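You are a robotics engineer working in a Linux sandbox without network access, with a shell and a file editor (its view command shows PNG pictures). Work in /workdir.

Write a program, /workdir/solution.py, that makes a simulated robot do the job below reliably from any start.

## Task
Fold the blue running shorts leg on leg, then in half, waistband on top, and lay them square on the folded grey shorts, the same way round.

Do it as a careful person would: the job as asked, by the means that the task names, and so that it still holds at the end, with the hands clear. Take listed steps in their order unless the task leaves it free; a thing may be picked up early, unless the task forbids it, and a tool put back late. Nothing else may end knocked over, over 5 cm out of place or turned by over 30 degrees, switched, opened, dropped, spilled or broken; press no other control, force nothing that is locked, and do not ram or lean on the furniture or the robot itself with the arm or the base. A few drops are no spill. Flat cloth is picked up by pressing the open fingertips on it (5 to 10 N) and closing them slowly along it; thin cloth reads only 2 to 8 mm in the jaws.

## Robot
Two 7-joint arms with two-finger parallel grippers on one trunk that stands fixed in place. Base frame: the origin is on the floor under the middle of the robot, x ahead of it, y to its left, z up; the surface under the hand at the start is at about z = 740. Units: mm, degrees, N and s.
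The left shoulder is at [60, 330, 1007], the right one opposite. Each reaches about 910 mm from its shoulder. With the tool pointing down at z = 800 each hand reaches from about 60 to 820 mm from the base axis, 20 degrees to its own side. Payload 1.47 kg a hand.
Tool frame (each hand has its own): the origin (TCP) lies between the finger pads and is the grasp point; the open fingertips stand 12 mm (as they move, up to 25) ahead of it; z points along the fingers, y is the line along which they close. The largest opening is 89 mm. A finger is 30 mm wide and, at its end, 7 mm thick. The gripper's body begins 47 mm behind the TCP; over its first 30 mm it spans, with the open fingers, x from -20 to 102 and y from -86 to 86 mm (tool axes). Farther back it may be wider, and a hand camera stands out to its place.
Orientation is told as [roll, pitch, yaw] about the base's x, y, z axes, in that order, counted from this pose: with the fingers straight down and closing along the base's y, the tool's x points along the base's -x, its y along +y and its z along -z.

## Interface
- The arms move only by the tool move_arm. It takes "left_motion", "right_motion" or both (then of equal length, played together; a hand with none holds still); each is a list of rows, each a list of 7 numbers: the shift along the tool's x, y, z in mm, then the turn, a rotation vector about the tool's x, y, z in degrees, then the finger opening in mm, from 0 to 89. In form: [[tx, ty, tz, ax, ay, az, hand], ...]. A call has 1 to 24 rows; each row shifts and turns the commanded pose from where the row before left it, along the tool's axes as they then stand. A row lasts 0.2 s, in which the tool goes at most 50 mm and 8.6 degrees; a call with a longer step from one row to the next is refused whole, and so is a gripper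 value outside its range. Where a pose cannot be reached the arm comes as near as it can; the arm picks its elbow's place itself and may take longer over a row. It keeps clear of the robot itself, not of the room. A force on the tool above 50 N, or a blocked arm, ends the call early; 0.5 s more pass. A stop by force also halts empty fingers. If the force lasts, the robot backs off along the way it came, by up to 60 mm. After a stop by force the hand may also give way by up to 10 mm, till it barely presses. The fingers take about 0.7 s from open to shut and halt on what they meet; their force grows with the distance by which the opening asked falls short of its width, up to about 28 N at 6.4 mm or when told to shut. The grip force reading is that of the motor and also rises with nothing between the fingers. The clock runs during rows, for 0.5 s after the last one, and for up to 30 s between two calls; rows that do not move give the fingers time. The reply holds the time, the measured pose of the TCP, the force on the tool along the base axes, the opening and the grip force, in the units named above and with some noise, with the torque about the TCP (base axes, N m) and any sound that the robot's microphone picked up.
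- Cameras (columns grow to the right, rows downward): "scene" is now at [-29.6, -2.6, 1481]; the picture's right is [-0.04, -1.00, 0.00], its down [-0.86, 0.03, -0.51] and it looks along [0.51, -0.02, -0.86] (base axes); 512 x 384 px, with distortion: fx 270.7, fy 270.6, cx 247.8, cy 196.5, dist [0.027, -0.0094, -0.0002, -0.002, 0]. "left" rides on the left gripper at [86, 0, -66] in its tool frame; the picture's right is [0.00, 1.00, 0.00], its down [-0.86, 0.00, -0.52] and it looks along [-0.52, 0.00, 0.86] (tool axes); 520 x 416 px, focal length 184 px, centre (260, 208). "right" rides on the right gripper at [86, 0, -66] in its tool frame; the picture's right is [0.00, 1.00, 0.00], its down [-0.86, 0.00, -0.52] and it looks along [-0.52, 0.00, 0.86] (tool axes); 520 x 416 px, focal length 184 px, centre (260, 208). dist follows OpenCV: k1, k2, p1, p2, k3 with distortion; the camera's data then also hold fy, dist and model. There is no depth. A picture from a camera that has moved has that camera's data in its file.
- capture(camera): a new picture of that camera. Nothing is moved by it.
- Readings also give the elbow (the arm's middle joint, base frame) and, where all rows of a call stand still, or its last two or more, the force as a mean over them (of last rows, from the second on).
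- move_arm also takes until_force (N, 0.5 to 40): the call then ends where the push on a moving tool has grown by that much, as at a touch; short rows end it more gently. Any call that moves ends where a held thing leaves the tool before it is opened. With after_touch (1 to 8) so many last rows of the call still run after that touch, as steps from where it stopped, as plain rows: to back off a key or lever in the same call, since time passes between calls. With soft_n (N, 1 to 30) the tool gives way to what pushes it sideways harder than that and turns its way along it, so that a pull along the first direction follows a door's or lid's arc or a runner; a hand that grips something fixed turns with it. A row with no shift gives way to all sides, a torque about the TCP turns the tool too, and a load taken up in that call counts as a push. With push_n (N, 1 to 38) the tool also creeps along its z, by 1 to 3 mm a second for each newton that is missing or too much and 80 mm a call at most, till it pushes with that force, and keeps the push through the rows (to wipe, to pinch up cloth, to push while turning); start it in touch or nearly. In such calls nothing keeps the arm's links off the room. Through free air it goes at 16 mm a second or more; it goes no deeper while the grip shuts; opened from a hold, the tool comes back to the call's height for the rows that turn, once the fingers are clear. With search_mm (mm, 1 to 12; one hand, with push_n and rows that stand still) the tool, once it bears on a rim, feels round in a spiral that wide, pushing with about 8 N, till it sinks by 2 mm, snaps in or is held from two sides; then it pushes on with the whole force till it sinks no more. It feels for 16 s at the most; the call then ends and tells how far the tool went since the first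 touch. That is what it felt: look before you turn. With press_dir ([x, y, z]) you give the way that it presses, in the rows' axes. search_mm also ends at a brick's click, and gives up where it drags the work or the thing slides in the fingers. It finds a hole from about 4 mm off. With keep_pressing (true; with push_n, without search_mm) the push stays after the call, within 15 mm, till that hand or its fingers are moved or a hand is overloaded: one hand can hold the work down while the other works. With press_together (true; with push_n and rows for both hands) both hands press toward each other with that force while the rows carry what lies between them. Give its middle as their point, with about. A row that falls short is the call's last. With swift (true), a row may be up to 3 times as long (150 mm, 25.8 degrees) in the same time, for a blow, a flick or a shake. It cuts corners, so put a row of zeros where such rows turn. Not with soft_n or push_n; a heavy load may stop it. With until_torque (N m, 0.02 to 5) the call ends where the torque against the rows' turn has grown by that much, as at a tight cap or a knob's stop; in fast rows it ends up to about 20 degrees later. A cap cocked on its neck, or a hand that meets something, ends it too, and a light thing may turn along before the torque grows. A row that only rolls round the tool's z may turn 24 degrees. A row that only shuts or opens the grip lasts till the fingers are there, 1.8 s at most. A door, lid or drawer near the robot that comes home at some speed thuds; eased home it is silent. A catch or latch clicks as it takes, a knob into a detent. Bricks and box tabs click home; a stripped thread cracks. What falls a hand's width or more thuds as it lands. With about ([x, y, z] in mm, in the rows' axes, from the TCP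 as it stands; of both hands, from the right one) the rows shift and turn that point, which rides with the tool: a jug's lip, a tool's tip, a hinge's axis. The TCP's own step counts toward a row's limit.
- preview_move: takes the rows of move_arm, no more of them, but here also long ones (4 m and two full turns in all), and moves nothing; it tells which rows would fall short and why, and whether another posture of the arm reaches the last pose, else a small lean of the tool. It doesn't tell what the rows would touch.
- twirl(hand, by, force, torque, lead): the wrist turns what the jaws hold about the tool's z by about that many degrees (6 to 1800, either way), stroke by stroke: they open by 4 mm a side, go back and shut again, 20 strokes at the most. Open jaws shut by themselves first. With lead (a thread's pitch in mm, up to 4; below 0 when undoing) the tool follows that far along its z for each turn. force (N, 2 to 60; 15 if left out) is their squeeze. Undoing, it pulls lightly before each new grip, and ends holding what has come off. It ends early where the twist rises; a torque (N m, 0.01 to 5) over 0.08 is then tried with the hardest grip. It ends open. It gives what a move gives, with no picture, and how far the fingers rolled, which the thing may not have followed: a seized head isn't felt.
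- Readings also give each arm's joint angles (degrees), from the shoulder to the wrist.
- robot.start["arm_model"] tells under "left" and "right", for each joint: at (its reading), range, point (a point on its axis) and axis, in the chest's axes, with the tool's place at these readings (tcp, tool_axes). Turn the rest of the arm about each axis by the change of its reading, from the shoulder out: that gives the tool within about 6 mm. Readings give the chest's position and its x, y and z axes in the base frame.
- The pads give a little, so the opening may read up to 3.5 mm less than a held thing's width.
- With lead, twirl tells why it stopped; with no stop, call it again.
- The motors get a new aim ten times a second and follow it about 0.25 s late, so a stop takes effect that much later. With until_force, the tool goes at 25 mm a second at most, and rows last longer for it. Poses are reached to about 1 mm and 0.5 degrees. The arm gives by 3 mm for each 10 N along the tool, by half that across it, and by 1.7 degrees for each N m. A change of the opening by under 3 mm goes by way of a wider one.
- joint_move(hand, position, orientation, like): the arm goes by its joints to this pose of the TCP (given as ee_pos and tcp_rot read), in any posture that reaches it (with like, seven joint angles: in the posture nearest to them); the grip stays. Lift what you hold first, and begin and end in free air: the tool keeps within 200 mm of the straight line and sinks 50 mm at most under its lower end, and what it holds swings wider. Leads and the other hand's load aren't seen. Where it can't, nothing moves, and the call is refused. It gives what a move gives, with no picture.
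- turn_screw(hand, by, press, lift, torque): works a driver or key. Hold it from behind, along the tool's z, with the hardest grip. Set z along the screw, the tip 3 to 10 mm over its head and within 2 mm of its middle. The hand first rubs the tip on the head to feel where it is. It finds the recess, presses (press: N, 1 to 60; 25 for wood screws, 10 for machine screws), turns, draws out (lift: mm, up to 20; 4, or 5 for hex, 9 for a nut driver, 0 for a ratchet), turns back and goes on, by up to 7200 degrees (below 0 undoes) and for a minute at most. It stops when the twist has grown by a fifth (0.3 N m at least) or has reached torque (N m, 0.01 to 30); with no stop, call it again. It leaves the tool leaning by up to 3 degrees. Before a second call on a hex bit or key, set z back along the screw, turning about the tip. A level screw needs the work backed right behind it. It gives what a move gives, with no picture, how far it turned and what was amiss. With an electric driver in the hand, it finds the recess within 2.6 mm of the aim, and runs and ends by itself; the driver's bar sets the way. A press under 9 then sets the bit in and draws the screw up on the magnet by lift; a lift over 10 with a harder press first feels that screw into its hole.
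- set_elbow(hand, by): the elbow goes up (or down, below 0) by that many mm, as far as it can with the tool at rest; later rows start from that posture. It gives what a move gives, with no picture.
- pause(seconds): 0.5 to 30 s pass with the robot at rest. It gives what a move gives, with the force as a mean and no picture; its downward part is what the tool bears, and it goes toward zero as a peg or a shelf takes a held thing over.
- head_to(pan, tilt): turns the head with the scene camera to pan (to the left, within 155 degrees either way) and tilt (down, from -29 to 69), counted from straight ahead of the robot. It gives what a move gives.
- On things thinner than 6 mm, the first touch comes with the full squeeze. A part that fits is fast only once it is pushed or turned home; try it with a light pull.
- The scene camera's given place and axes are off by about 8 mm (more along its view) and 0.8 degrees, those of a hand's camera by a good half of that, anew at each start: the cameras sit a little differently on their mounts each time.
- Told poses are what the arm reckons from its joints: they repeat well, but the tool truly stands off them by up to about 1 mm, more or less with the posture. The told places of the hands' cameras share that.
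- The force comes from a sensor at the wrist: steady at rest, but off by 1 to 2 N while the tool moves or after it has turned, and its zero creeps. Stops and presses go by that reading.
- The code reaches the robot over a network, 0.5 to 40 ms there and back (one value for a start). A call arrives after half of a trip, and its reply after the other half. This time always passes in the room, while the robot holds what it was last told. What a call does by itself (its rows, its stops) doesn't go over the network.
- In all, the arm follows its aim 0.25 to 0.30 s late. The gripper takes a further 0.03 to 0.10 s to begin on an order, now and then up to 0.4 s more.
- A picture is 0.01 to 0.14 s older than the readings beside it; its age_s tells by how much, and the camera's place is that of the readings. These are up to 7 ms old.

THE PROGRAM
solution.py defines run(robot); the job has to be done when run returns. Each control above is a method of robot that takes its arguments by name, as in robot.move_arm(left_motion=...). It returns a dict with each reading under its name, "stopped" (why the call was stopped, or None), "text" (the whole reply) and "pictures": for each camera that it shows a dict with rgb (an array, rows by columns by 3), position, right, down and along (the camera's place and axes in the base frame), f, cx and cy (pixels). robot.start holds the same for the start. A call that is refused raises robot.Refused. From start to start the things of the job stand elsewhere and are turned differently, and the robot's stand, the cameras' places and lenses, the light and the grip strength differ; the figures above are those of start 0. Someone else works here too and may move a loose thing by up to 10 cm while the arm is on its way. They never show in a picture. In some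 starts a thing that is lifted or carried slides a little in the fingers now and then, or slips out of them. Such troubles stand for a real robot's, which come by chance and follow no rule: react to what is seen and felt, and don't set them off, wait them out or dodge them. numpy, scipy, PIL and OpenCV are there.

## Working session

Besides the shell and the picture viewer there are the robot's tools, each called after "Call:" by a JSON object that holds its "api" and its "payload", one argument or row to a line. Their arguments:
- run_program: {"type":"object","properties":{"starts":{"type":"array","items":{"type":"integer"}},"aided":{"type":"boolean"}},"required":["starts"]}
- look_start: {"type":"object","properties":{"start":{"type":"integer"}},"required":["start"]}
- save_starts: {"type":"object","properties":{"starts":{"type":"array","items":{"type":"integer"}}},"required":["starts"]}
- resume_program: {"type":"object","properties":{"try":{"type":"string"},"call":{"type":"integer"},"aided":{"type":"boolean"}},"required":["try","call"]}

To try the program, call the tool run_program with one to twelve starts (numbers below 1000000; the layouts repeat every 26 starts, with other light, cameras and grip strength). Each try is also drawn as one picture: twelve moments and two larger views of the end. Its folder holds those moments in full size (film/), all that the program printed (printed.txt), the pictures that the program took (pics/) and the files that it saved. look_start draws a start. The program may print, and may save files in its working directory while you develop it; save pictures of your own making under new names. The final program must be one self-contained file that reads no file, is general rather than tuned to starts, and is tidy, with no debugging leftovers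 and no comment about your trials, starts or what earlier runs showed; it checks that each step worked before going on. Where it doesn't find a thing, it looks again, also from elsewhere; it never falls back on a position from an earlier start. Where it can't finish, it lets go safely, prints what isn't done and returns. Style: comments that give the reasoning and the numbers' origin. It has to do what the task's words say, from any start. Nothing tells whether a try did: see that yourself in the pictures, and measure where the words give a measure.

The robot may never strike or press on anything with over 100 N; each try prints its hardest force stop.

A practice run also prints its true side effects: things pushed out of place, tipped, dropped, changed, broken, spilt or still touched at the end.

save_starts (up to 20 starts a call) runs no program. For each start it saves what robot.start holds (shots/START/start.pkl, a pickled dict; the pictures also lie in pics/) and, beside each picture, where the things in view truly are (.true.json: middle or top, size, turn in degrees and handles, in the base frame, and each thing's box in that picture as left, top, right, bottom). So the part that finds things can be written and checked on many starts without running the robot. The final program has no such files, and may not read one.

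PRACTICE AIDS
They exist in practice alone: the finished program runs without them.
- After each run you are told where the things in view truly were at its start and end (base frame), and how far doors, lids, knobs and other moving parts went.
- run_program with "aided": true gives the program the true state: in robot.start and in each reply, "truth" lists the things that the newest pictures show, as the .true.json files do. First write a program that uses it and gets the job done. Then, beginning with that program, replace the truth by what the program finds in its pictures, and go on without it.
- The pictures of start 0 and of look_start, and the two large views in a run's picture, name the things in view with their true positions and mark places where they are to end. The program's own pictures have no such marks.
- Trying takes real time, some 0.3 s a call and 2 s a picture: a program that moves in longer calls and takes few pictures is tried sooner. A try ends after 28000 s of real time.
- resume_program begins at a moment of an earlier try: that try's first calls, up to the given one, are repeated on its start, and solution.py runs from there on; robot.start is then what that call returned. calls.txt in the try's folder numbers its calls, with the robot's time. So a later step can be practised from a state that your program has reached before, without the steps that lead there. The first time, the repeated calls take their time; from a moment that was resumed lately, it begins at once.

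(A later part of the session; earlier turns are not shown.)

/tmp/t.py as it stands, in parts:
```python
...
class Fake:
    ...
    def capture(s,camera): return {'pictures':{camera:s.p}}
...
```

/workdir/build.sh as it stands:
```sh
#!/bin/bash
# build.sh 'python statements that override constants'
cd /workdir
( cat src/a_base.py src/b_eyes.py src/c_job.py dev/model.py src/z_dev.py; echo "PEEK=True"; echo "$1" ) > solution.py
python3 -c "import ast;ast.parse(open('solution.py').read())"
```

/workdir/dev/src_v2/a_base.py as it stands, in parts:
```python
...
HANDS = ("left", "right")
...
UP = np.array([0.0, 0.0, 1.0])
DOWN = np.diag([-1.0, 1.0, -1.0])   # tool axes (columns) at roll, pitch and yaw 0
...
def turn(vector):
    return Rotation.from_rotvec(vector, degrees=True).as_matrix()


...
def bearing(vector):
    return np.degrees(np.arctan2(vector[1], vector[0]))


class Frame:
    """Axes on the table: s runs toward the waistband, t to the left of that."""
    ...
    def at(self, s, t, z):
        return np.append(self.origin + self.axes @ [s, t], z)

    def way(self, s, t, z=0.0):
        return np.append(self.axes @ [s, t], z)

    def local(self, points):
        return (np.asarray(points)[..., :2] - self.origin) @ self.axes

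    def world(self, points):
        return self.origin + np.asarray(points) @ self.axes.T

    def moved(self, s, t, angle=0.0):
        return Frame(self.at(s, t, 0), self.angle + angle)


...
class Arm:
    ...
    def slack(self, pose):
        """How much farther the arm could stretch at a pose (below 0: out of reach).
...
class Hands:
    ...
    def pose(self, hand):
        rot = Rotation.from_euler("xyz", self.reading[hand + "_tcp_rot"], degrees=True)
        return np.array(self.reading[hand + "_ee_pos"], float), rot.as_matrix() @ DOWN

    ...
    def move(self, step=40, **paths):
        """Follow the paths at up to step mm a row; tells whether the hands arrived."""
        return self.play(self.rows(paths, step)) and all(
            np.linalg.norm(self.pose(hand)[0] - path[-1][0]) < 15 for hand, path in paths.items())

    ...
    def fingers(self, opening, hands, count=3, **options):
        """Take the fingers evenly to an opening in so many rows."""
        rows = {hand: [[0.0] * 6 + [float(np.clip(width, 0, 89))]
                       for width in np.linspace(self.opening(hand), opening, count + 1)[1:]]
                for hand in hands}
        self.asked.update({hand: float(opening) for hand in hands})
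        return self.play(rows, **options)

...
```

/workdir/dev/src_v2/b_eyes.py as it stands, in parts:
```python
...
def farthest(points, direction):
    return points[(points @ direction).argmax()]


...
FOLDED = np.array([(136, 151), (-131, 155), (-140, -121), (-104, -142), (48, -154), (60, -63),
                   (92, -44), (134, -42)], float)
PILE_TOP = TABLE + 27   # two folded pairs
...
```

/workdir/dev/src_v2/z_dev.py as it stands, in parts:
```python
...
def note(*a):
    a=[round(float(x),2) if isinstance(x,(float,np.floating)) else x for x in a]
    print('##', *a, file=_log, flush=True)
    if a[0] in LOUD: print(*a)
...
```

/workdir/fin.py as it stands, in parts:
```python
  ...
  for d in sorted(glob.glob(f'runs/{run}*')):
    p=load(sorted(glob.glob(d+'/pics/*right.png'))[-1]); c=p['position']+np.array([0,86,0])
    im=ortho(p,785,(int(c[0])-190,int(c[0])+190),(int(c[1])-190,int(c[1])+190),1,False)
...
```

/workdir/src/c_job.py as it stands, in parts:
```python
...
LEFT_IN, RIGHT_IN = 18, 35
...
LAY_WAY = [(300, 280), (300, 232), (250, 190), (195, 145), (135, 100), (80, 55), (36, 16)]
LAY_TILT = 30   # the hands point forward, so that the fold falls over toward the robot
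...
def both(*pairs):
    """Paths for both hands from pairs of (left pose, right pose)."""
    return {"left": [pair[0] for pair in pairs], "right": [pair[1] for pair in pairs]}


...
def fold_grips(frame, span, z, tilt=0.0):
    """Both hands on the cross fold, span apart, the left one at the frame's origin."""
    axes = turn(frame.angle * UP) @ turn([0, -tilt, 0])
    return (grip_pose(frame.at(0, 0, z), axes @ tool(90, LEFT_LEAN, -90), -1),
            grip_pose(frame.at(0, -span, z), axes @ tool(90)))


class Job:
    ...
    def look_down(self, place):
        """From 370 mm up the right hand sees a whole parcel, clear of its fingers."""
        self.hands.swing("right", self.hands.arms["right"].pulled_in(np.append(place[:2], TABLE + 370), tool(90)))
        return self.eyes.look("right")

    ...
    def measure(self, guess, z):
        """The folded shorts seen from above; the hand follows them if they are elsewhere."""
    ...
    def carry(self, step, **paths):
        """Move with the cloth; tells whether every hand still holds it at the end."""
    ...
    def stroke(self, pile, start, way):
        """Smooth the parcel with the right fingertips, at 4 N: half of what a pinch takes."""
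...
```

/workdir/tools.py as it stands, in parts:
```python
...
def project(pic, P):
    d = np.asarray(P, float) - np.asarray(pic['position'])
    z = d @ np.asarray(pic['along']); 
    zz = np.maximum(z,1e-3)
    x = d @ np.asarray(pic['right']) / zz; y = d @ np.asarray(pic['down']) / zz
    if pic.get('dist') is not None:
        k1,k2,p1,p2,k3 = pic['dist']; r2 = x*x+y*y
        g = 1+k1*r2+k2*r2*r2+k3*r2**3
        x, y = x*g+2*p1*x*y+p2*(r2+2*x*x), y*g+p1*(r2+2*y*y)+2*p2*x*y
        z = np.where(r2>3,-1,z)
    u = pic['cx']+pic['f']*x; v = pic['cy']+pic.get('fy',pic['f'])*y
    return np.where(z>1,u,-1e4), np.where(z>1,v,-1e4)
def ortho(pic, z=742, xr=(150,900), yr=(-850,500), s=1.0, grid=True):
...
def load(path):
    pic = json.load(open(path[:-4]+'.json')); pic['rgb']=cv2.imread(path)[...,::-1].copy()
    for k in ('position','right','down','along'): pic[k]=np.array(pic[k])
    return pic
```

```bash
cd /workdir && for s in 262 266 272 274 270; do grep "## lay" runs/024_start$s/log.txt | tr '\n' ';' | sed 's/## lay//g'; echo; python3 trace.py 024_start$s | cut -c1-200 | sed -n '1,4p;$p'; done;  for s in 149 163 180 156; do grep "## lay" runs/023_start$s/log.txt | tr '\n' ';' | sed 's/## lay//g'; echo; python3 trace.py 023_start$s | cut -c1-200 | sed -n '1,4p'; done; python3 - <<'E'
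import json,glob,numpy as np
exec(open('src/a_base.py').read())
for f in glob.glob('shots/8/pics/*scene.true.json'):
    J=json.load(open(f)); J=J if isinstance(J,list) else J.get('things',J)
    print([T for T in J if 'grey' in T['name']])
E
```

```text
 300 280 75.0 110 20; 300 232 75.0 110 16; 250 190 75.0 75 0; 195 145 64.34 15 0; 135 100 53.68 0 0; 80 55 43.03 0 0; 36 16 33.79 0 0;
runs/024_start262
    l(192,-9,281) r(300,-207,281) | hemU(336,-238,104) hemL(354,-218,96) wL(250,-130,43) wU(312,-126,64) neck(232,38,70) top 296
    l(137,-28,100) r(133,-252,100) | hemU(235,-290,-28) hemL(259,-282,-20) wL(270,-131,1) wU(318,-137,-1) neck(205,17,13) top 122
    l(38,-27,15) r(35,-252,16) | hemU(199,-314,-3) hemL(217,-300,8) wL(267,-133,2) wU(267,-171,12) neck(209,9,15) top 55
   END hemU(199,-314,-3) hemL(217,-300,7) wL(267,-133,2) wU(268,-169,11) neck(209,9,16) top 56
 300 280 66.3 30 20; 300 232 66.3 55 0; 250 190 66.3 5 0; 195 145 57.7 0 0; 135 100 49.1 0 0; 80 55 40.51 0 0; 36 16 33.06 0 0;
runs/024_start266
    l(269,-6,281) r(298,-219,282) | hemU(304,-268,100) hemL(341,-275,89) wL(303,-175,52) wU(356,-174,75) neck(317,4,61) top 300
    l(136,-26,100) r(133,-241,100) | hemU(228,-292,-27) hemL(249,-298,-28) wL(291,-182,-19) wU(324,-202,-24) neck(273,-28,1) top 124
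    l(36,-25,15) r(34,-239,17) | hemU(204,-301,0) hemL(218,-309,2) wL(267,-192,2) wU(263,-201,20) neck(251,-13,13) top 46
   END hemU(204,-301,0) hemL(219,-308,1) wL(268,-192,2) wU(267,-199,16) neck(257,-10,10) top 32
 300 280 75.0 65 12; 300 232 75.0 80 0; 250 190 75.0 5 20; 195 145 64.34 0 0; 135 100 53.68 0 0; 80 55 43.03 0 0; 36 16 33.79 0 0;
runs/024_start272
    l(231,-13,280) r(294,-231,281) | hemU(314,-280,105) hemL(336,-257,92) wL(279,-165,49) wU(328,-168,63) neck(291,9,61) top 295
    l(129,-24,101) r(130,-254,100) | hemU(226,-287,-28) hemL(257,-270,-8) wL(268,-171,1) wU(318,-180,-24) neck(263,-8,4) top 121
    l(31,-26,16) r(31,-252,16) | hemU(200,-306,0) hemL(218,-288,6) wL(248,-182,2) wU(263,-194,11) neck(249,-7,16) top 45
   END hemU(200,-307,0) hemL(219,-289,5) wL(250,-185,2) wU(268,-198,10) neck(261,-11,12) top 31
 300 280 30.0 0 0; 300 232 30.0 0 0; 250 190 30.0 0 0; 195 145 30.0 0 0; 135 100 30.0 0 0; 80 55 30.0 0 0; 36 16 30.0 0 0;
runs/024_start274
    l(299,-24,280) r(295,-237,278) | hemU(265,-276,96) hemL(298,-293,80) wL(300,-187,41) wU(346,-195,60) neck(347,-17,55) top 316
    l(133,-26,100) r(131,-236,100) | hemU(204,-285,1) hemL(244,-291,-9) wL(300,-190,-31) wU(324,-194,-21) neck(307,-6,-25) top 134
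    l(33,-24,14) r(32,-236,15) | hemU(201,-288,1) hemL(223,-294,2) wL(272,-187,3) wU(263,-194,23) neck(266,-6,21) top 49
   END hemU(201,-288,1) hemL(223,-294,1) wL(272,-187,3) wU(264,-193,21) neck(266,-6,19) top 36
 300 280 30.0 0 0; 300 232 30.0 0 0; 250 190 30.0 0 0; 195 145 30.0 0 0; 135 100 30.0 0 0; 80 55 30.0 0 0; 36 16 30.0 0 0;
runs/024_start270
    l(298,-21,278) r(301,-248,282) | hemU(287,-288,101) hemL(324,-284,84) wL(311,-200,56) wU(343,-206,64) neck(350,-26,57) top 313
    l(132,-22,100) r(135,-251,99) | hemU(221,-289,-25) hemL(252,-267,-30) wL(300,-198,-30) wU(318,-205,-24) neck(315,-17,-24) top 132
    l(35,-23,17) r(36,-252,17) | hemU(207,-304,-1) hemL(230,-282,2) wL(262,-200,2) wU(260,-208,13) neck(265,-21,25) top 48
   END hemU(207,-304,-1) hemL(230,-282,-1) wL(262,-200,2) wU(261,-208,13) neck(267,-21,22) top 39
 300 280 75.0 0 88; 300 232 75.0 5 84; 250 190 75.0 10 52; 195 145 64.34 0 32; 135 100 53.68 0 12; 80 55 43.03 5 0; 36 16 33.79 0 0;
runs/023_start149
    l(299,60,280) r(298,-154,279) | hemU(300,-225,105) hemL(330,-213,103) wL(305,-89,48) wU(349,-116,77) neck(371,59,71) top 296
    l(136,-16,100) r(136,-230,99) | hemU(238,-255,-27) hemL(268,-260,-23) wL(324,-142,-31) wU(321,-176,-20) neck(309,12,-7) top 124
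    l(34,-30,19) r(35,-243,18) | hemU(208,-297,-1) hemL(212,-290,13) wL(277,-183,3) wU(260,-212,11) neck(271,-26,24) top 49
 300 280 75.0 75 0; 300 232 75.0 75 0; 250 190 75.0 25 0; 195 145 64.34 0 0; 135 100 53.68 0 0; 80 55 43.03 0 0; 36 16 33.79 0 0;
runs/023_start163
    l(222,-31,280) r(298,-233,282) | hemU(326,-284,121) hemL(353,-284,110) wL(270,-176,49) wU(343,-170,72) neck(269,-2,63) top 297
    l(131,-31,100) r(132,-250,99) | hemU(221,-296,-20) hemL(242,-306,-31) wL(275,-176,-5) wU(320,-198,-25) neck(279,-14,-1) top 124
    l(31,-32,18) r(33,-250,17) | hemU(185,-307,3) hemL(202,-317,8) wL(277,-178,-1) wU(266,-199,12) neck(259,-10,20) top 50
 300 280 75.0 50 44; 300 232 75.0 65 32; 250 190 75.0 40 12; 195 145 64.34 0 4; 135 100 53.68 0 0; 80 55 43.03 0 0; 36 16 33.79 0 0;
runs/023_start180
    l(249,14,281) r(299,-203,281) | hemU(310,-244,102) hemL(347,-237,88) wL(273,-152,46) wU(349,-148,65) neck(298,25,55) top 297
    l(135,-27,100) r(133,-253,101) | hemU(228,-286,-19) hemL(260,-278,-30) wL(274,-165,0) wU(328,-193,-22) neck(294,-7,3) top 123
    l(37,-26,16) r(36,-251,17) | hemU(207,-304,4) hemL(230,-296,8) wL(276,-179,-4) wU(272,-209,21) neck(272,-18,22) top 44
 300 280 75.0 45 0; 300 232 75.0 50 0; 250 190 75.0 0 0; 195 145 64.34 0 0; 135 100 53.68 0 0; 80 55 43.03 0 0; 36 16 33.79 0 0;
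runs/023_start156
    l(249,-24,281) r(296,-232,279) | hemU(313,-288,98) hemL(342,-287,92) wL(313,-189,54) wU(340,-189,76) neck(306,-16,62) top 294
    l(131,-24,100) r(133,-239,101) | hemU(227,-288,-28) hemL(249,-292,-30) wL(301,-205,-30) wU(321,-204,-20) neck(313,-19,-26) top 125
    l(32,-25,17) r(32,-238,16) | hemU(208,-295,0) hemL(221,-297,1) wL(269,-203,5) wU(259,-204,23) neck(269,-19,21) top 48
[{'name': 'folded grey shorts', 'centre': [408.0, -393.0, 764.0], 'size': [317.0, 278.0, 16.0], 'yaw': -90.0, 'tilt': 0, 'foot_top_z': [756.0, 772.0], 'box': [345, 176, 453, 267]}]
```

```bash
cd /workdir && cat > dev/exp6.py <<'E'
def _run(robot):
    job=Job(robot); hands=job.hands; hands.asked={'left':0,'right':0}
    pile=Frame(PILE[:2],PILE[2]); arm=hands.arms['left']
    tips=[hands.pose(h)[0]+hands.pose(h)[1]@[-15*(h=='left'),0,25] for h in HANDS]
    span=np.linalg.norm(tips[0]-tips[1]); note('pile',*PILE)
    corner = pile.moved(FOLDED[:, 0].min(), FOLDED[:, 1].max() - 5)
    def grips(s, height, tilt, lag=0, aside=0):
        frame = corner.moved(s - lag, aside - LEFT_IN, np.degrees(np.arcsin(lag / span)))
        return fold_grips(frame, span, PILE_TOP + 5 + height, tilt)
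    def plan(s0,lag0,top=75,keep=190):
        path=[]
        for s,height in LAY_WAY:
            s=36+(s-36)*(s0-36)/264; tilt=LAY_TILT+(top-LAY_TILT)*min(1,height/keep); lag=lag0*min(1,(height-16)/216)
            aside=next(a for a in range(0,400,2) if arm.slack(grips(s,height,tilt,lag,a)[0])>3)
            note('lay',s,height,tilt,lag,aside); path.append(grips(s,height,tilt,lag,aside))
        return path
    for i,p in enumerate(PLANS):
        note('plan',p)
        path=plan(*p)
        job.carry(30,**both(path[0]))
        job.carry(25,**both(*path[1:3])); job.carry(25,**both(*path[3:5])); job.carry(20,**both(*path[5:]))
        robot.capture(camera='scene')
        if i<len(PLANS)-1: job.carry(40,**both(grips(60,120,30),grips(100,310,45)))
    hands.fingers(36,HANDS,2)
    hands.move(25, **{h:[(hands.pose(h)[0]+pile.way(-30,0,z),hands.pose(h)[1]) for z in (45,95)] for h in HANDS})
    job.look_down(pile.origin)
E
./build.sh "PEEK=False; PILE=(557,-519,-12); PLANS=[(300,110),(300,0),(270,0),(240,0),(215,0),(270,30),(240,30),(270,60)]
$(cat dev/exp6.py)"
```

```text
(no output)
```

Call:
{"api": "resume_program", "payload": {
  "try": "024_start262",
  "call": 56,
  "aided": true
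}}

```text
start 262: the program ran to its end; ended at 195 s after 52 calls; force stops 0; side effects: none; picture: runs/025_start262/film.png
truly, at the start (base frame, mm): blue running shorts middle [503.0, 10.0, 743.0], its own corners (two of the hem, then the upper outer ends) [[254.0, 319.0, 746.0], [276.0, -315.0, 746.0], [751.0, -180.0, 747.0], [737.0, 212.0, 751.0]], the middle of its top edge [745.0, 18.0, 742.0], 100% lying open; folded grey shorts middle [557.0, -519.0, 764.0], turned -102.0 degrees; folded black shorts middle [553.0, -512.0, 748.0], turned -105.0 degrees
truly, at the end (base frame, mm): blue running shorts middle [588.0, -431.0, 780.0], its own corners (two of the hem, then the upper outer ends) [[595.0, -682.0, 769.0], [542.0, -324.0, 741.0], [687.0, -269.0, 754.0], [685.0, -557.0, 794.0]], the middle of its top edge [717.0, -401.0, 803.0], 36% lying open; folded grey shorts middle [556.0, -519.0, 764.0], turned -102.0 degrees; folded black shorts middle [552.0, -512.0, 748.0], turned -105.0 degrees
```

```bash
cd /workdir; grep -E "## (plan|lay)" runs/025_start262/log.txt | sed 's/## lay//; s/## //' | tr '\n' ';' | sed 's/plan/\nplan/g' | cut -c1-220; echo; python3 trace.py 025 | cut -c1-170; cat mont.py; ls runs/025_start262/pics
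```

```text
plan (300, 110); 300.0 280 75 110 12; 300.0 232 75 110 10; 250.0 190 75 88.61 0; 195.0 145 64.34 65.69 0; 135.0 100 53.68 42.78 0; 80.0 55 43.03 19.86 0; 36.0 16 33.79 0.0 0;
plan (300, 0); 300.0 280 75 0 176; 300.0 232 75 0 168; 250.0 190 75 0.0 76; 195.0 145 64.34 0.0 10; 135.0 100 53.68 0.0 0; 80.0 55 43.03 0.0 0; 36.0 16 33.79 0.0 0;
plan (270, 0); 270.0 280 75 0 114; 270.0 232 75 0 110; 225.68 190 75 0.0 42; 176.93 145 64.34 0.0 0; 123.75 100 53.68 0.0 0; 75.0 55 43.03 0.0 0; 36.0 16 33.79 0.0 0;
plan (240, 0); 240.0 280 75 0 66; 240.0 232 75 0 62; 201.36 190 75 0.0 12; 158.86 145 64.34 0.0 0; 112.5 100 53.68 0.0 0; 70.0 55 43.03 0.0 0; 36.0 16 33.79 0.0 0;
plan (215, 0); 215.0 280 75 0 30; 215.0 232 75 0 28; 181.1 190 75 0.0 0; 143.81 145 64.34 0.0 0; 103.12 100 53.68 0.0 0; 65.83 55 43.03 0.0 0; 36.0 16 33.79 0.0 0;
plan (270, 30); 270.0 280 75 30 66; 270.0 232 75 30 64; 225.68 190 75 24.17 18; 176.93 145 64.34 17.92 0; 123.75 100 53.68 11.67 0; 75.0 55 43.03 5.42 0; 36.0 16 33.79 0.0 0;
plan (240, 30); 240.0 280 75 30 26; 240.0 232 75 30 26; 201.36 190 75 24.17 0; 158.86 145 64.34 17.92 0; 112.5 100 53.68 11.67 0; 70.0 55 43.03 5.42 0; 36.0 16 33.79 0.0 0;
plan (270, 60); 270.0 280 75 60 30; 270.0 232 75 60 32; 225.68 190 75 48.33 0; 176.93 145 64.34 35.83 0; 123.75 100 53.68 23.33 0; 75.0 55 43.03 10.83 0; 36.0 16 33.79 0.0 0;

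runs/025_start262
    l(191,-14,279) r(301,-207,282) | hemU(340,-241,106) hemL(359,-223,98) wL(255,-134,42) wU(313,-131,64) neck(233,32,68) top 296
    l(161,-25,191) r(249,-229,191) | hemU(282,-269,16) hemL(300,-252,7) wL(256,-131,2) wU(324,-125,-8) neck(235,34,-4) top 206
    l(92,-26,100) r(135,-244,100) | hemU(238,-272,-30) hemL(265,-259,-25) wL(230,-135,1) wU(304,-133,-19) neck(246,24,-11) top 122
    l(37,-26,14) r(36,-248,16) | hemU(203,-301,0) hemL(221,-289,9) wL(213,-139,1) wU(268,-167,11) neck(242,15,12) top 44
    l(99,-26,311) r(99,-249,310) | hemU(98,-300,131) hemL(120,-297,122) wL(121,-153,65) wU(158,-185,87) neck(166,0,93) top 334
    l(299,151,281) r(300,-72,280) | hemU(314,-127,103) hemL(336,-120,95) wL(304,27,40) wU(353,-8,63) neck(356,174,66) top 296
    l(251,52,190) r(250,-171,192) | hemU(266,-225,14) hemL(288,-220,7) wL(276,-58,-31) wU(322,-111,-21) neck(311,75,-23) top 208
    l(135,-25,101) r(134,-248,100) | hemU(254,-241,-22) hemL(279,-238,-22) wL(274,-91,-31) wU(329,-174,-23) neck(317,14,-12) top 122
    l(35,-26,16) r(37,-248,16) | hemU(213,-279,1) hemL(228,-274,14) wL(285,-141,-6) wU(273,-183,11) neck(266,6,15) top 43
    l(100,-26,309) r(100,-249,309) | hemU(87,-294,128) hemL(115,-293,117) wL(111,-147,60) wU(159,-185,86) neck(162,-3,89) top 332
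    l(270,88,280) r(270,-133,281) | hemU(268,-182,99) hemL(294,-177,89) wL(261,-28,37) wU(317,-73,61) neck(333,106,65) top 298
    l(225,17,190) r(225,-205,191) | hemU(232,-250,8) hemL(260,-247,0) wL(276,-71,-31) wU(310,-143,-20) neck(312,41,-16) top 207
    l(123,-25,101) r(123,-248,100) | hemU(245,-255,-17) hemL(270,-234,-15) wL(274,-91,-31) wU(321,-178,-23) neck(313,10,-10) top 120
    l(36,-27,19) r(36,-247,17) | hemU(216,-280,1) hemL(239,-266,5) wL(289,-130,-12) wU(274,-183,11) neck(268,5,12) top 44
    l(100,-26,308) r(100,-249,310) | hemU(106,-294,125) hemL(120,-73,2) wL(125,-38,15) wU(163,-189,84) neck(176,-16,86) top 332
    l(240,41,280) r(240,-181,280) | hemU(245,-234,97) hemL(177,-34,2) wL(249,65,-11) wU(305,-120,56) neck(333,42,68) top 295
    l(201,-14,190) r(201,-235,190) | hemU(221,-284,7) hemL(176,-33,3) wL(232,71,-19) wU(303,-172,-20) neck(323,-0,-6) top 206
    l(113,-25,100) r(113,-247,100) | hemU(224,-285,-6) hemL(176,-33,2) wL(231,72,-18) wU(313,-187,-23) neck(313,-1,-16) top 120
    l(35,-27,16) r(36,-248,17) | hemU(213,-291,-1) hemL(173,-32,2) wL(230,72,-25) wU(273,-182,12) neck(267,2,16) top 42
    l(99,-26,309) r(100,-249,310) | hemU(87,-303,128) hemL(44,-21,1) wL(106,20,12) wU(149,-187,82) neck(204,-43,99) top 333
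    l(215,5,281) r(215,-218,280) | hemU(232,-272,97) hemL(71,-17,1) wL(221,66,-13) wU(249,-156,51) neck(310,-20,70) top 295
    l(181,-25,191) r(181,-248,190) | hemU(199,-300,7) hemL(72,-10,4) wL(218,78,-18) wU(262,-156,9) neck(285,-47,-4) top 205
    l(102,-26,100) r(102,-247,100) | hemU(197,-302,1) hemL(71,-7,3) wL(218,78,-18) wU(262,-158,11) neck(285,-46,-4) top 121
    l(36,-26,16) r(36,-248,16) | hemU(194,-303,1) hemL(68,-3,0) wL(218,78,-19) wU(260,-159,12) neck(263,-22,25) top 54
    l(100,-26,307) r(101,-248,309) | hemU(87,-307,128) hemL(20,-32,2) wL(134,43,12) wU(164,-182,85) neck(191,-50,91) top 331
    l(241,40,282) r(270,-179,280) | hemU(270,-239,99) hemL(133,-6,2) wL(243,108,-11) wU(300,-109,54) neck(325,19,67) top 296
    l(202,-6,192) r(224,-228,191) | hemU(241,-286,9) hemL(135,-3,0) wL(245,124,-17) wU(314,-122,-4) neck(315,-23,-9) top 207
    l(112,-25,100) r(123,-247,100) | hemU(237,-283,-24) hemL(133,-1,-2) wL(247,127,-17) wU(312,-126,10) neck(313,-25,-7) top 120
    l(36,-26,17) r(36,-247,16) | hemU(213,-299,-1) hemL(122,9,-18) wL(247,123,-16) wU(270,-173,12) neck(269,-1,33) top 44
    l(100,-26,308) r(99,-247,310) | hemU(96,-309,128) hemL(79,15,-7) wL(138,52,15) wU(167,-181,88) neck(191,-54,92) top 331
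    l(211,1,282) r(240,-219,280) | hemU(288,-266,100) hemL(78,11,-12) wL(215,73,-13) wU(295,-134,63) neck(294,-18,65) top 295
    l(176,-28,190) r(201,-247,191) | hemU(234,-297,9) hemL(78,12,-20) wL(207,105,-17) wU(283,-151,7) neck(292,-37,-6) top 207
    l(102,-25,101) r(112,-247,99) | hemU(216,-302,-4) hemL(79,14,-24) wL(212,111,-16) wU(280,-154,11) neck(292,-37,-6) top 121
    l(36,-26,15) r(36,-248,17) | hemU(207,-306,0) hemL(78,15,-29) wL(211,115,-16) wU(267,-162,17) neck(267,-16,31) top 49
    l(100,-26,310) r(100,-248,310) | hemU(105,-305,126) hemL(25,21,-20) wL(121,68,20) wU(158,-171,88) neck(160,-63,85) top 333
    l(210,5,280) r(271,-209,279) | hemU(322,-252,99) hemL(92,31,-31) wL(206,86,-11) wU(317,-118,64) neck(281,-13,57) top 295
    l(178,-25,190) r(225,-243,191) | hemU(267,-289,10) hemL(86,30,-31) wL(210,108,-17) wU(297,-149,-4) neck(298,-23,-5) top 207
    l(100,-26,101) r(124,-247,99) | hemU(226,-299,-20) hemL(86,29,-31) wL(215,113,-18) wU(296,-152,7) neck(299,-25,5) top 120
    l(36,-25,16) r(36,-248,16) | hemU(211,-309,-2) hemL(86,30,-31) wL(215,114,-18) wU(263,-159,38) neck(271,-7,32) top 45
    l(36,-25,15) r(36,-248,16) | hemU(211,-309,-3) hemL(85,30,-31) wL(215,114,-18) wU(273,-168,22) neck(273,-9,31) top 45
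    l(6,-25,110) r(5,-248,111) | hemU(211,-309,-3) hemL(85,30,-31) wL(215,114,-18) wU(273,-168,22) neck(272,-9,31) top 45
   END hemU(211,-309,-3) hemL(85,30,-31) wL(215,114,-18) wU(273,-168,22) neck(272,-9,31) top 45
import sys,glob,cv2,numpy as np,os
# mont.py run [pattern] [cols] [scale] [from] [to]
run=sys.argv[1]; pat=sys.argv[2] if len(sys.argv)>2 else 'pics/*.png'; cols=int(sys.argv[3]) if len(sys.argv)>3 else 3
sc=float(sys.argv[4]) if len(sys.argv)>4 else 1
d=sorted(glob.glob(f'runs/{run}*'))[0]
fs=[f for f in sorted(glob.glob(d+'/'+pat)) if not os.path.basename(f).startswith('000')]
if len(sys.argv)>5: fs=fs[int(sys.argv[5]):int(sys.argv[6])]
ims=[]
for f in fs:
    im=cv2.imread(f); im=cv2.resize(im,(int(520*sc),int(520*sc*im.shape[0]/im.shape[1])),interpolation=cv2.INTER_AREA if sc<1 else cv2.INTER_CUBIC)
    im=(255*(im/255.)**0.8).astype('u1')
    cv2.putText(im,os.path.basename(f)[:-4],(4,16),0,0.55,(0,255,255),2); ims.append(im)
H=max(i.shape[0] for i in ims)
ims=[np.pad(i,((0,H-i.shape[0]),(0,0),(0,0))) for i in ims]
while len(ims)%cols: ims.append(ims[0]*0)
cv2.imwrite('pics/m.png',np.vstack([np.hstack(ims[i:i+cols]) for i in range(0,len(ims),cols)])); print(len(fs))
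079_scene.json
079_scene.png
086_scene.json
086_scene.png
093_scene.json
093_scene.png
100_scene.json
100_scene.png
107_scene.json
107_scene.png
114_scene.json
114_scene.png
121_scene.json
121_scene.png
128_scene.json
128_scene.png
133_right.json
133_right.png
```

```bash
cd /workdir && cat > hang.py <<'E'
# hang.py RUN.. : state of the hanging shorts after the lift, in the grips' frame
import re,sys,glob,numpy as np
exec(open('src/a_base.py').read())
def tips(l):
    o={}
    for h,p,r,op in re.findall(r' ([lr]) (\[[^]]*\]) (\[[^]]*\]) F\[[^]]*\] o([\d.]+)',l):
        R=Rotation.from_euler('xyz',eval(r),degrees=True).as_matrix()@DOWN
        o[h]=(np.array(eval(p))+R@[-15*(h=='l'),0,25],float(op))
    return o
def T(l): return np.array(eval(l.strip()[2:l.strip().index(']]')+2])+[eval(l.split('neck')[1])])
for run in sys.argv[1:]:
  for d in sorted(glob.glob(f'runs/{run}*')):
    L=open(d+'/log.txt').read().split('\n')
    k=[i for i,l in enumerate(L) if l.startswith('## lay')]
    if not k: continue
    j=max(i for i in range(k[0]) if L[i].strip().startswith('T ')); o=tips(L[j-1])
    if len(o)<2: continue
    f=Frame(o['l'][0],bearing(o['l'][0]-o['r'][0])-90); C=T(L[j])
    P=[i for i in range(k[0]) if 'push_n' in L[i]][-2:]
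    before=T([l for l in L[:P[0]] if l.strip().startswith('T ')][-1]); a=T(L[P[0]+1]); b=T(L[P[1]+1])
    res=[l for l in L if l.startswith('## result')]
    print(d[5:].replace('start',''),o['l'][1],o['r'][1],'span %.0f'%np.linalg.norm(o['l'][0]-o['r'][0]),' '.join(f"{n}({q[0]:.0f},{q[1]:.0f},{z-o['l'][0][2]:.0f})" for n,q,z in zip(('hU','hL','wL','wU','n'),f.local(C),C[:,2])),
      'pull n',(b-before)[4,:2],'wU',(b-before)[3,:2],'hU',(b-before)[0,:2],'|',re.sub(r' +',' ',res[0][10:].split(']')[1]) if res else '')
E
python3 hang.py 023 024; grep -o " o[0-9.]* q" runs/025_start262/log.txt | tr -d 'qo\n' | cut -c1-500
```

```text
023_105 7.6 7.6 span 217 hU(-60,-259,-171) hL(-45,-252,-193) wL(-7,-166,-238) wU(32,-167,-221) n(41,-8,-227) pull n [-35  -1] wU [-34  -2] hU [38  4] |  [ 2. 11.
023_138 7.2 8.8 span 217 hU(-33,-266,-169) hL(6,-258,-195) wL(-11,-168,-241) wU(42,-173,-218) n(42,-5,-231) pull n [-34  -6] wU [-32  -4] hU [39 -3] |  [ 2. 15.
023_149 9.2 8.4 span 213 hU(-30,-273,-171) hL(4,-270,-179) wL(-17,-158,-239) wU(21,-172,-220) n(38,-3,-229) pull n [-33  -8] wU [-33  -7] hU [46 -7] |  [ 2. 11.
023_151 7.9 10.6 span 219 hU(-38,-269,-169) hL(-2,-266,-185) wL(-3,-159,-240) wU(39,-186,-220) n(44,-3,-230) pull n [-33  -5] wU [-32  -4] hU [45 -9] |  [6. 9.
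023_156 6.4 11.2 span 215 hU(-50,-251,-178) hL(-6,-274,-196) wL(14,-171,-239) wU(34,-175,-224) n(43,1,-230) pull n [-29  -8] wU [-31  -9] hU [40  4] |  [ 2. 15.
023_163 9.9 8.4 span 218 hU(-23,-266,-161) hL(1,-276,-180) wL(-29,-148,-244) wU(24,-161,-233) n(23,23,-228) pull n [-41   4] wU [-31   4] hU [46 -7] |  [20. 3.
023_171 7.7 11.3 span 216 hU(-28,-249,-177) hL(3,-264,-198) wL(7,-171,-241) wU(39,-171,-233) n(50,6,-232) pull n [-34  -2] wU [-28  -1] hU [38  4] |  [6. 9.
023_180 8.9 11.8 span 225 hU(-29,-264,-174) hL(3,-272,-195) wL(9,-173,-242) wU(53,-175,-229) n(64,-2,-228) pull n [-32  -4] wU [-27  -2] hU [38 -1] |  [6. 7.
024_262 11.2 9.9 span 222 hU(-31,-263,-174) hL(3,-260,-190) wL(-2,-138,-250) wU(34,-157,-232) n(47,26,-223) pull n [-33   1] wU [-26   0] hU [45 -3] |  [ 64. -21.
024_263 7.6 8.4 span 217 hU(-54,-234,-187) hL(-30,-249,-198) wL(-2,-166,-230) wU(34,-162,-215) n(29,10,-226) pull n [-36  -7] wU [-36  -9] hU [36 -6] |  [0. 3.
024_264 6.0 8.8 span 228 hU(-31,-266,-164) hL(7,-276,-180) wL(11,-150,-248) wU(40,-169,-229) n(63,7,-223) pull n [-35   3] wU [-26   5] hU [44 -4] |  [ 0. -13.
024_265 8.7 9.5 span 224 hU(-53,-263,-173) hL(-37,-244,-207) wL(-13,-172,-233) wU(14,-180,-226) n(38,-5,-229) pull n [-34 -10] wU [-34  -8] hU [32 19] |  [14. 17.
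024_266 8.7 11.8 span 216 hU(-57,-253,-175) hL(-23,-279,-196) wL(-23,-167,-238) wU(22,-170,-227) n(4,12,-231) pull n [-31  -7] wU [-31  -8] hU [35  2] |  [12. 7.
024_269 8.5 10.0 span 221 hU(-54,-263,-163) hL(-23,-284,-184) wL(3,-172,-237) wU(34,-172,-228) n(37,6,-228) pull n [-30 -10] wU [-32 -10] hU [44 -5] |  [-0. -1.
024_270 9.6 9.2 span 227 hU(-28,-264,-178) hL(9,-260,-200) wL(2,-176,-229) wU(27,-180,-223) n(48,-5,-225) pull n [-32 -14] wU [-38 -14] hU [35 10] |  [0. 7.
024_271 10.1 10.1 span 221 hU(-33,-255,-175) hL(13,-253,-209) wL(11,-176,-227) wU(32,-186,-217) n(50,-8,-224) pull n [-36  -5] wU [-33  -5] hU [35  7] |  [-0. 9.
024_272 8.0 11.2 span 228 hU(-37,-264,-172) hL(2,-264,-192) wL(-7,-163,-240) wU(18,-172,-233) n(38,4,-233) pull n [-35  -2] wU [-30  -1] hU [41 -1] |  [20. -3.
024_273 9.9 10.6 span 227 hU(-26,-277,-179) hL(13,-269,-195) wL(5,-163,-239) wU(29,-167,-230) n(59,3,-225) pull n [-35   1] wU [-28   1] hU [38 -2] |  [ 2. -13.
024_274 7.3 10.5 span 211 hU(-62,-250,-174) hL(-29,-270,-196) wL(-13,-166,-240) wU(30,-171,-226) n(22,9,-232) pull n [-35  -5] wU [-34  -6] hU [32  1] |  [ 6. -7.
 9.9  9.9  9.9  9.9  9.9  9.9  9.9  9.6  9.9  9.6  9.9  9.9  9.9  9.9  9.9  9.6  9.9  9.6  9.9  9.6  9.6  9.6  9.6  9.6  9.6  9.6  9.9  9.6  9.6  9.6  9.6  9.6  9.6  9.6  9.6  9.6  9.6  9.6  9.6  9.6  9.6  9.6  9.6  9.6  9.6  9.6  9.6  9.6  9.6  9.6  9.6  9.6  9.6  9.6  9.6  9.6  9.6  9.6  9.6  9.6  9.6  9.6  9.6  9.6  9.6  9.6  9.6  9.6  9.6  9.6  9.6  9.6  9.6  9.6  9.6  9.6  9.6  9.6  35.5  35.5  35.5  35.5  35.5  35.5 
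```

```bash
cd /workdir && cat > dev/exp7.py <<'E'
def _run(robot):
    job=Job(robot); hands=job.hands; pile=Frame(PILE[:2],PILE[2]); note('pile',*PILE)
    for i in range(4):
        parcel = job.measure(pile, PILE_TOP + 15)
        rim = pile.local(parcel.frame.world(parcel.rim))
        off = np.r_[rim.min(0) - FOLDED.min(0), rim.max(0) - FOLDED.max(0)]
        corner = farthest(rim, (1, 1)); short = FOLDED[0] - (4, 8) - corner
        note("result", off, short, parcel.frame.angle - pile.angle, parcel.area, parcel.skew)
        if np.linalg.norm(short)<10 or i==3: break
        job.stroke(pile, corner - (40, 45), short)
E
./build.sh "PEEK=False; PILE=(557,-519,-12)
$(cat dev/exp7.py)"
```

```text
(no output)
```

Call:
{"api": "resume_program", "payload": {
  "try": "024_start262",
  "call": 68,
  "aided": true
}}

```text
start 262: the program ran to its end; ended at 162 s after 22 calls; force stops 0; side effects: none; picture: runs/026_start262/film.png
truly, at the start (base frame, mm): blue running shorts middle [503.0, 10.0, 743.0], its own corners (two of the hem, then the upper outer ends) [[254.0, 319.0, 746.0], [276.0, -315.0, 746.0], [751.0, -180.0, 747.0], [737.0, 212.0, 751.0]], the middle of its top edge [745.0, 18.0, 742.0], 100% lying open; folded grey shorts middle [557.0, -519.0, 764.0], turned -102.0 degrees; folded black shorts middle [553.0, -512.0, 748.0], turned -105.0 degrees
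truly, at the end (base frame, mm): blue running shorts middle [557.0, -500.0, 785.0], its own corners (two of the hem, then the upper outer ends) [[583.0, -686.0, 769.0], [605.0, -675.0, 779.0], [698.0, -541.0, 772.0], [699.0, -586.0, 781.0]], the middle of its top edge [711.0, -401.0, 786.0], 30% lying open; folded grey shorts middle [558.0, -519.0, 764.0], turned -102.0 degrees; folded black shorts middle [553.0, -512.0, 748.0], turned -105.0 degrees
result [ 6. -2. -6.  9.] [ 66. -21.] -1.56 68148.0 -18.95
result [16. -4. 14. -1.] [28. -9.] -0.32 70240.0 -9.74
result [16. -4. 18. -7.] [ 8. -1.] -2.18 70620.0 -7.42
```

```bash
cd /workdir && python3 trace.py 026 | cut -c1-170 | tail -12; cat > tops.py <<'E'
# tops.py RUN.. : all straight-down right-camera pictures from 1100 height, rectified
import sys,glob,cv2,numpy as np,os
from tools import *
ims=[]
for run in sys.argv[1:]:
  for d in sorted(glob.glob(f'runs/{run}*')):
    for f in sorted(glob.glob(d+'/pics/*right.png')):
        p=load(f); c=p['position']+np.array([0,86,0])
        if c[2]<1150 or c[1]>-330 or os.path.basename(f)<'050': continue
        im=ortho(p,785,(int(c[0])-190,int(c[0])+190),(int(c[1])-190,int(c[1])+190),1,False)
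        im=np.clip(255*(im/np.percentile(im,90)*.8)**.75,0,255).astype('u1').copy()
        cv2.putText(im,d[5:]+' '+os.path.basename(f)[:3],(4,16),0,0.55,(0,255,255),2); ims.append(im)
n=min(len(ims),4)
while len(ims)%n: ims.append(ims[0]*0)
cv2.imwrite('pics/m.png',np.vstack([np.hstack(ims[i:i+n]) for i in range(0,len(ims),n)]))
E
python3 tops.py 026
```

```text
runs/026_start262
    r(138,-158,313) | hemU(198,-314,-3) hemL(216,-300,7) wL(266,-133,2) wU(267,-170,11) neck(208,9,16) top 56
    r(164,-40,39) | hemU(198,-315,-3) hemL(216,-300,7) wL(266,-133,2) wU(267,-170,11) neck(208,9,15) top 56
    r(165,-39,10) | hemU(198,-315,-3) hemL(216,-300,7) wL(266,-133,2) wU(268,-170,11) neck(207,9,8) top 46
    r(230,-61,5) | hemU(198,-315,-3) hemL(216,-301,7) wL(275,-143,0) wU(290,-189,7) neck(252,-10,8) top 45
    r(230,-61,53) | hemU(198,-315,-3) hemL(216,-301,7) wL(275,-143,1) wU(287,-187,10) neck(248,-5,13) top 43
    r(203,-51,5) | hemU(198,-315,-3) hemL(216,-301,7) wL(275,-143,1) wU(287,-187,10) neck(246,-4,10) top 42
    r(229,-59,4) | hemU(198,-316,-4) hemL(217,-301,7) wL(281,-150,-1) wU(292,-196,6) neck(268,-14,9) top 44
    r(230,-60,53) | hemU(198,-316,-3) hemL(217,-301,7) wL(281,-150,0) wU(291,-194,9) neck(264,-11,14) top 42
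   END hemU(198,-316,-3) hemL(217,-301,7) wL(281,-150,0) wU(291,-194,9) neck(264,-11,14) top 42
```

View /workdir/pics/m.png

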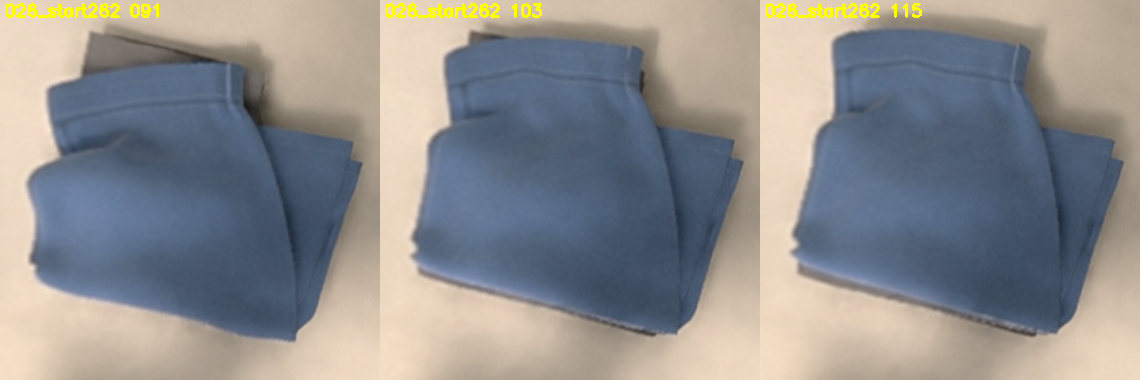

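```bash
cd /workdir && cat > dev/exp8.py <<'E'
def _run(robot):
    job=Job(robot); hands=job.hands; hands.asked={'left':0,'right':0}
    pile=Frame(PILE[:2],PILE[2]); arm=hands.arms['left']
    tips=[hands.pose(h)[0]+hands.pose(h)[1]@[-15*(h=='left'),0,25] for h in HANDS]
    span=np.linalg.norm(tips[0]-tips[1]); note('pile',*PILE)
    corner = pile.moved(FOLDED[:, 0].min(), FOLDED[:, 1].max() - 5)
    def grips(s, height, tilt, slant, cast):
        pivot = corner.at(s + cast, -LEFT_IN, PILE_TOP + 5 + max(0, height - 232))
        rot = turn(slant * UP) @ turn(-slant * corner.way(1, 0))
        return [(pivot + rot @ (place - pivot), rot @ axes) for place, axes in fold_grips(corner.moved(s, -LEFT_IN), span, PILE_TOP + 5 + height, tilt)]
    def plan(s0,top,cast,keep):
        path=[]; least=0
        for s,height in LAY_WAY:
            s=36+(s-36)*(s0-36)/264; tilt=LAY_TILT+(top-LAY_TILT)*min(1,height/190)
            c=cast*min(1,height/190)
            slant=next(a for a in range(0,60) if arm.slack(grips(s,height,tilt,a,c)[0])>3)
            if height>=232: least=slant
            else: slant=max(slant,keep*least*(height-16)/216)
            note('lay',s,height,tilt,slant); path.append(grips(s,height,tilt,slant,c))
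        return path
    for i,p in enumerate(PLANS):
        note('plan',p)
        path=plan(*p)
        job.carry(30,**both(path[0])); robot.capture(camera='scene')
        job.carry(25,**both(*path[1:3])); job.carry(25,**both(*path[3:5])); job.carry(20,**both(*path[5:]))
        if i<len(PLANS)-1:
            robot.capture(camera='scene'); job.carry(40,**both(grips(60,120,30,0,0),grips(100,310,45,0,0)))
    hands.fingers(36,HANDS,2)
    hands.move(25, **{h:[(hands.pose(h)[0]+pile.way(-30,0,z),hands.pose(h)[1]) for z in (45,95)] for h in HANDS})
    hands.move(left=[(np.array([450.0, 100, 950]), hands.pose("left")[1])])
    job.look_down(pile.origin)
E
./build.sh "PEEK=False; PILE=(557,-519,-12); PLANS=[(285,60,50,1)]
$(cat dev/exp8.py)"
```

```text
(no output)
```

Call:
{"api": "resume_program", "payload": {
  "try": "024_start262",
  "call": 56,
  "aided": true
}}

```text
start 262: the program crashed; ended at 111 s after 3 calls; force stops 0; side effects: run shorts is still touched; picture: runs/027_start262/film.png
truly, at the start (base frame, mm): blue running shorts middle [503.0, 10.0, 743.0], its own corners (two of the hem, then the upper outer ends) [[254.0, 319.0, 746.0], [276.0, -315.0, 746.0], [751.0, -180.0, 747.0], [737.0, 212.0, 751.0]], the middle of its top edge [745.0, 18.0, 742.0], 100% lying open; folded grey shorts middle [557.0, -519.0, 764.0], turned -102.0 degrees; folded black shorts middle [553.0, -512.0, 748.0], turned -105.0 degrees
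truly, at the end (base frame, mm): blue running shorts middle [739.0, -450.0, 993.0], its own corners (two of the hem, then the upper outer ends) [[794.0, -615.0, 977.0], [836.0, -598.0, 973.0], [757.0, -536.0, 870.0], [816.0, -527.0, 904.0]], the middle of its top edge [764.0, -373.0, 826.0], 11% lying open; folded grey shorts middle [557.0, -519.0, 764.0], turned -102.0 degrees; folded black shorts middle [553.0, -512.0, 748.0], turned -105.0 degrees
Traceback (most recent call last):
  File "solution.py", line 1007, in run
    _run(_proxy)
    ~~~~^^^^^^^^
  File "solution.py", line 1033, in _run
    job.carry(30,**both(path[0])); robot.capture(camera='scene')
    ~~~~~~~~~^^^^^^^^^^^^^^^^^^^^
  File "solution.py", line 678, in carry
    raise Unfinished("an arm is held up")
<run_path>.Unfinished: an arm is held up
```

```bash
cd /workdir && cat > show.sh <<'E'
grep -hE "## (plan|lay)" runs/$1*/log.txt | sed 's/## lay//; s/## //' | tr '\n' ';' | sed 's/plan/\nplan/g' | cut -c1-220; echo; python3 trace.py $1 | cut -c1-170 | grep -v '^    r(' | grep -v ',1[01][0-9]) r([0-9],'; grep -hE "out of reach|stopped|REFUSED" runs/$1*/log.txt | grep -v until_force | cut -c1-400
python3 - $1 <<'P'
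import sys,glob,cv2,numpy as np
from tools import *
rows=[]
for d in sorted(glob.glob(f'runs/{sys.argv[1]}*')):
    p=load(sorted(glob.glob(d+'/pics/*right.png'))[-1]); c=p['position']+np.array([0,86,0])
    im=ortho(p,785,(int(c[0])-190,int(c[0])+190),(int(c[1])-190,int(c[1])+190),1,False); ims=[im]
    for f in [f for f in sorted(glob.glob(d+'/pics/*scene.png')) if '/000' not in f][-2:]:
        ims.append(cv2.resize(cv2.imread(f)[20:220,312:512],(380,380),interpolation=cv2.INTER_CUBIC))
    f=cv2.imread(sorted(glob.glob(d+'/film/*.png'))[-1])[:,53:587]
    b=(f[...,0].astype(int)-f[...,2]>25); ys,xs=np.nonzero(b); y,x=int(np.median(ys)),int(np.median(xs))
    f=np.pad(f,((80,80),(80,80),(0,0)))[y+80-60:y+80+67,x+80-63:x+80+64]
    ims.append(cv2.resize(f,(380,380),interpolation=cv2.INTER_CUBIC))
    rows.append(np.hstack([np.clip(255*(i/np.percentile(i,90)*.8)**.75,0,255).astype('u1') for i in ims]))
cv2.imwrite('pics/m.png',np.vstack(rows))
P
E
bash show.sh 027
```

```text
plan (285, 60, 50, 1); 285.0 280 60 29; 285.0 232 60 28; 237.84 190 60 23; 185.97 145 52.89 16.72; 129.38 100 45.79 10.89; 77.5 55 38.68 5.06; 36.0 16 32.53 0;

runs/027_start262
    l(224,61,254) r(330,-117,358) | hemU(398,-195,206) hemL(433,-168,201) wL(345,-128,98) wU(399,-108,133) neck(314,32,54) top 387
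    l(223,60,254) r(330,-121,357) | hemU(389,-204,205) hemL(429,-179,201) wL(340,-132,97) wU(396,-111,131) neck(311,30,53) top 386
    l(223,60,254) r(330,-121,358) | hemU(391,-203,205) hemL(428,-177,201) wL(338,-133,98) wU(394,-112,132) neck(311,28,54) top 387
   END hemU(391,-203,205) hemL(428,-177,201) wL(338,-133,98) wU(394,-112,132) neck(311,28,54) top 387
1 move_arm  54s t 109.6 l [659, -313, 1034] [-96, 42, 44] F[0.8, -1.8, 0.6] o9.9 q[63, 98, -119, 22, 173, -2, -101] r [730, -520, 1141] [-60, 29, 108] F[-1.7, 3.5, -2.8] o9.9 q[4, 12, -22, 100, 75, 20, -22] left hand out of reach, approached as far as the arm can: row 16 (row 16: the arm is stretched; short by 19.0 mm and 3.0 degrees) 
2 move_arm  7s t 110.3 l [658, -314, 1034] [-96, 42, 44] F[1.5, -3.5, 1.1] o9.9 q[63, 98, -119, 22, 173, -2, -101] r [729, -523, 1140] [-60, 29, 107] F[-2.2, 5.1, -3.4] o9.9 q[4, 12, -22, 100, 74, 20, -21] left hand out of reach, approached as far as the arm can: row 1 (row 1: the arm is stretched; short by 19.0 mm and 3.0 degrees) 
3 move_arm  7s t 111.1 l [658, -314, 1034] [-96, 42, 44] F[1.3, -3.8, 1.4] o9.9 q[63, 98, -120, 22, 173, -2, -101] r [729, -523, 1141] [-60, 29, 107] F[-2.4, 5.3, -3.7] o9.9 q[3, 12, -22, 100, 75, 20, -21] left hand out of reach, approached as far as the arm can: row 1 (row 1: the arm is stretched; short by 19.0 mm and 3.0 degrees) Traceback (most recent call last):
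  File "<stdin>", line 5, in <module>
IndexError: list index out of range
```

View /workdir/pics/m.png

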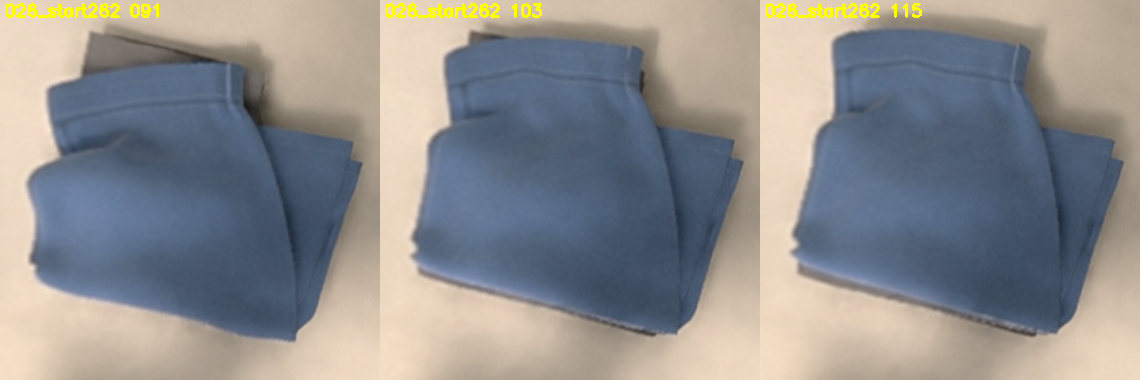

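```bash
cd /workdir && ./build.sh "PEEK=False; PILE=(557,-519,-12); PLANS=[(285,15,45,1)]
$(cat dev/exp8.py)"
```

```text
(no output)
```

Call:
{"api": "resume_program", "payload": {
  "try": "024_start262",
  "call": 56,
  "aided": true
}}

```text
start 262: the program ran to its end; ended at 125 s after 11 calls; force stops 0; side effects: none; picture: runs/028_start262/film.png
truly, at the start (base frame, mm): blue running shorts middle [503.0, 10.0, 743.0], its own corners (two of the hem, then the upper outer ends) [[254.0, 319.0, 746.0], [276.0, -315.0, 746.0], [751.0, -180.0, 747.0], [737.0, 212.0, 751.0]], the middle of its top edge [745.0, 18.0, 742.0], 100% lying open; folded grey shorts middle [557.0, -519.0, 764.0], turned -102.0 degrees; folded black shorts middle [553.0, -512.0, 748.0], turned -105.0 degrees
truly, at the end (base frame, mm): blue running shorts middle [552.0, -490.0, 782.0], its own corners (two of the hem, then the upper outer ends) [[580.0, -666.0, 773.0], [605.0, -668.0, 777.0], [699.0, -557.0, 774.0], [684.0, -570.0, 783.0]], the middle of its top edge [716.0, -385.0, 794.0], 32% lying open; folded grey shorts middle [557.0, -519.0, 764.0], turned -102.0 degrees; folded black shorts middle [553.0, -512.0, 748.0], turned -105.0 degrees
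```

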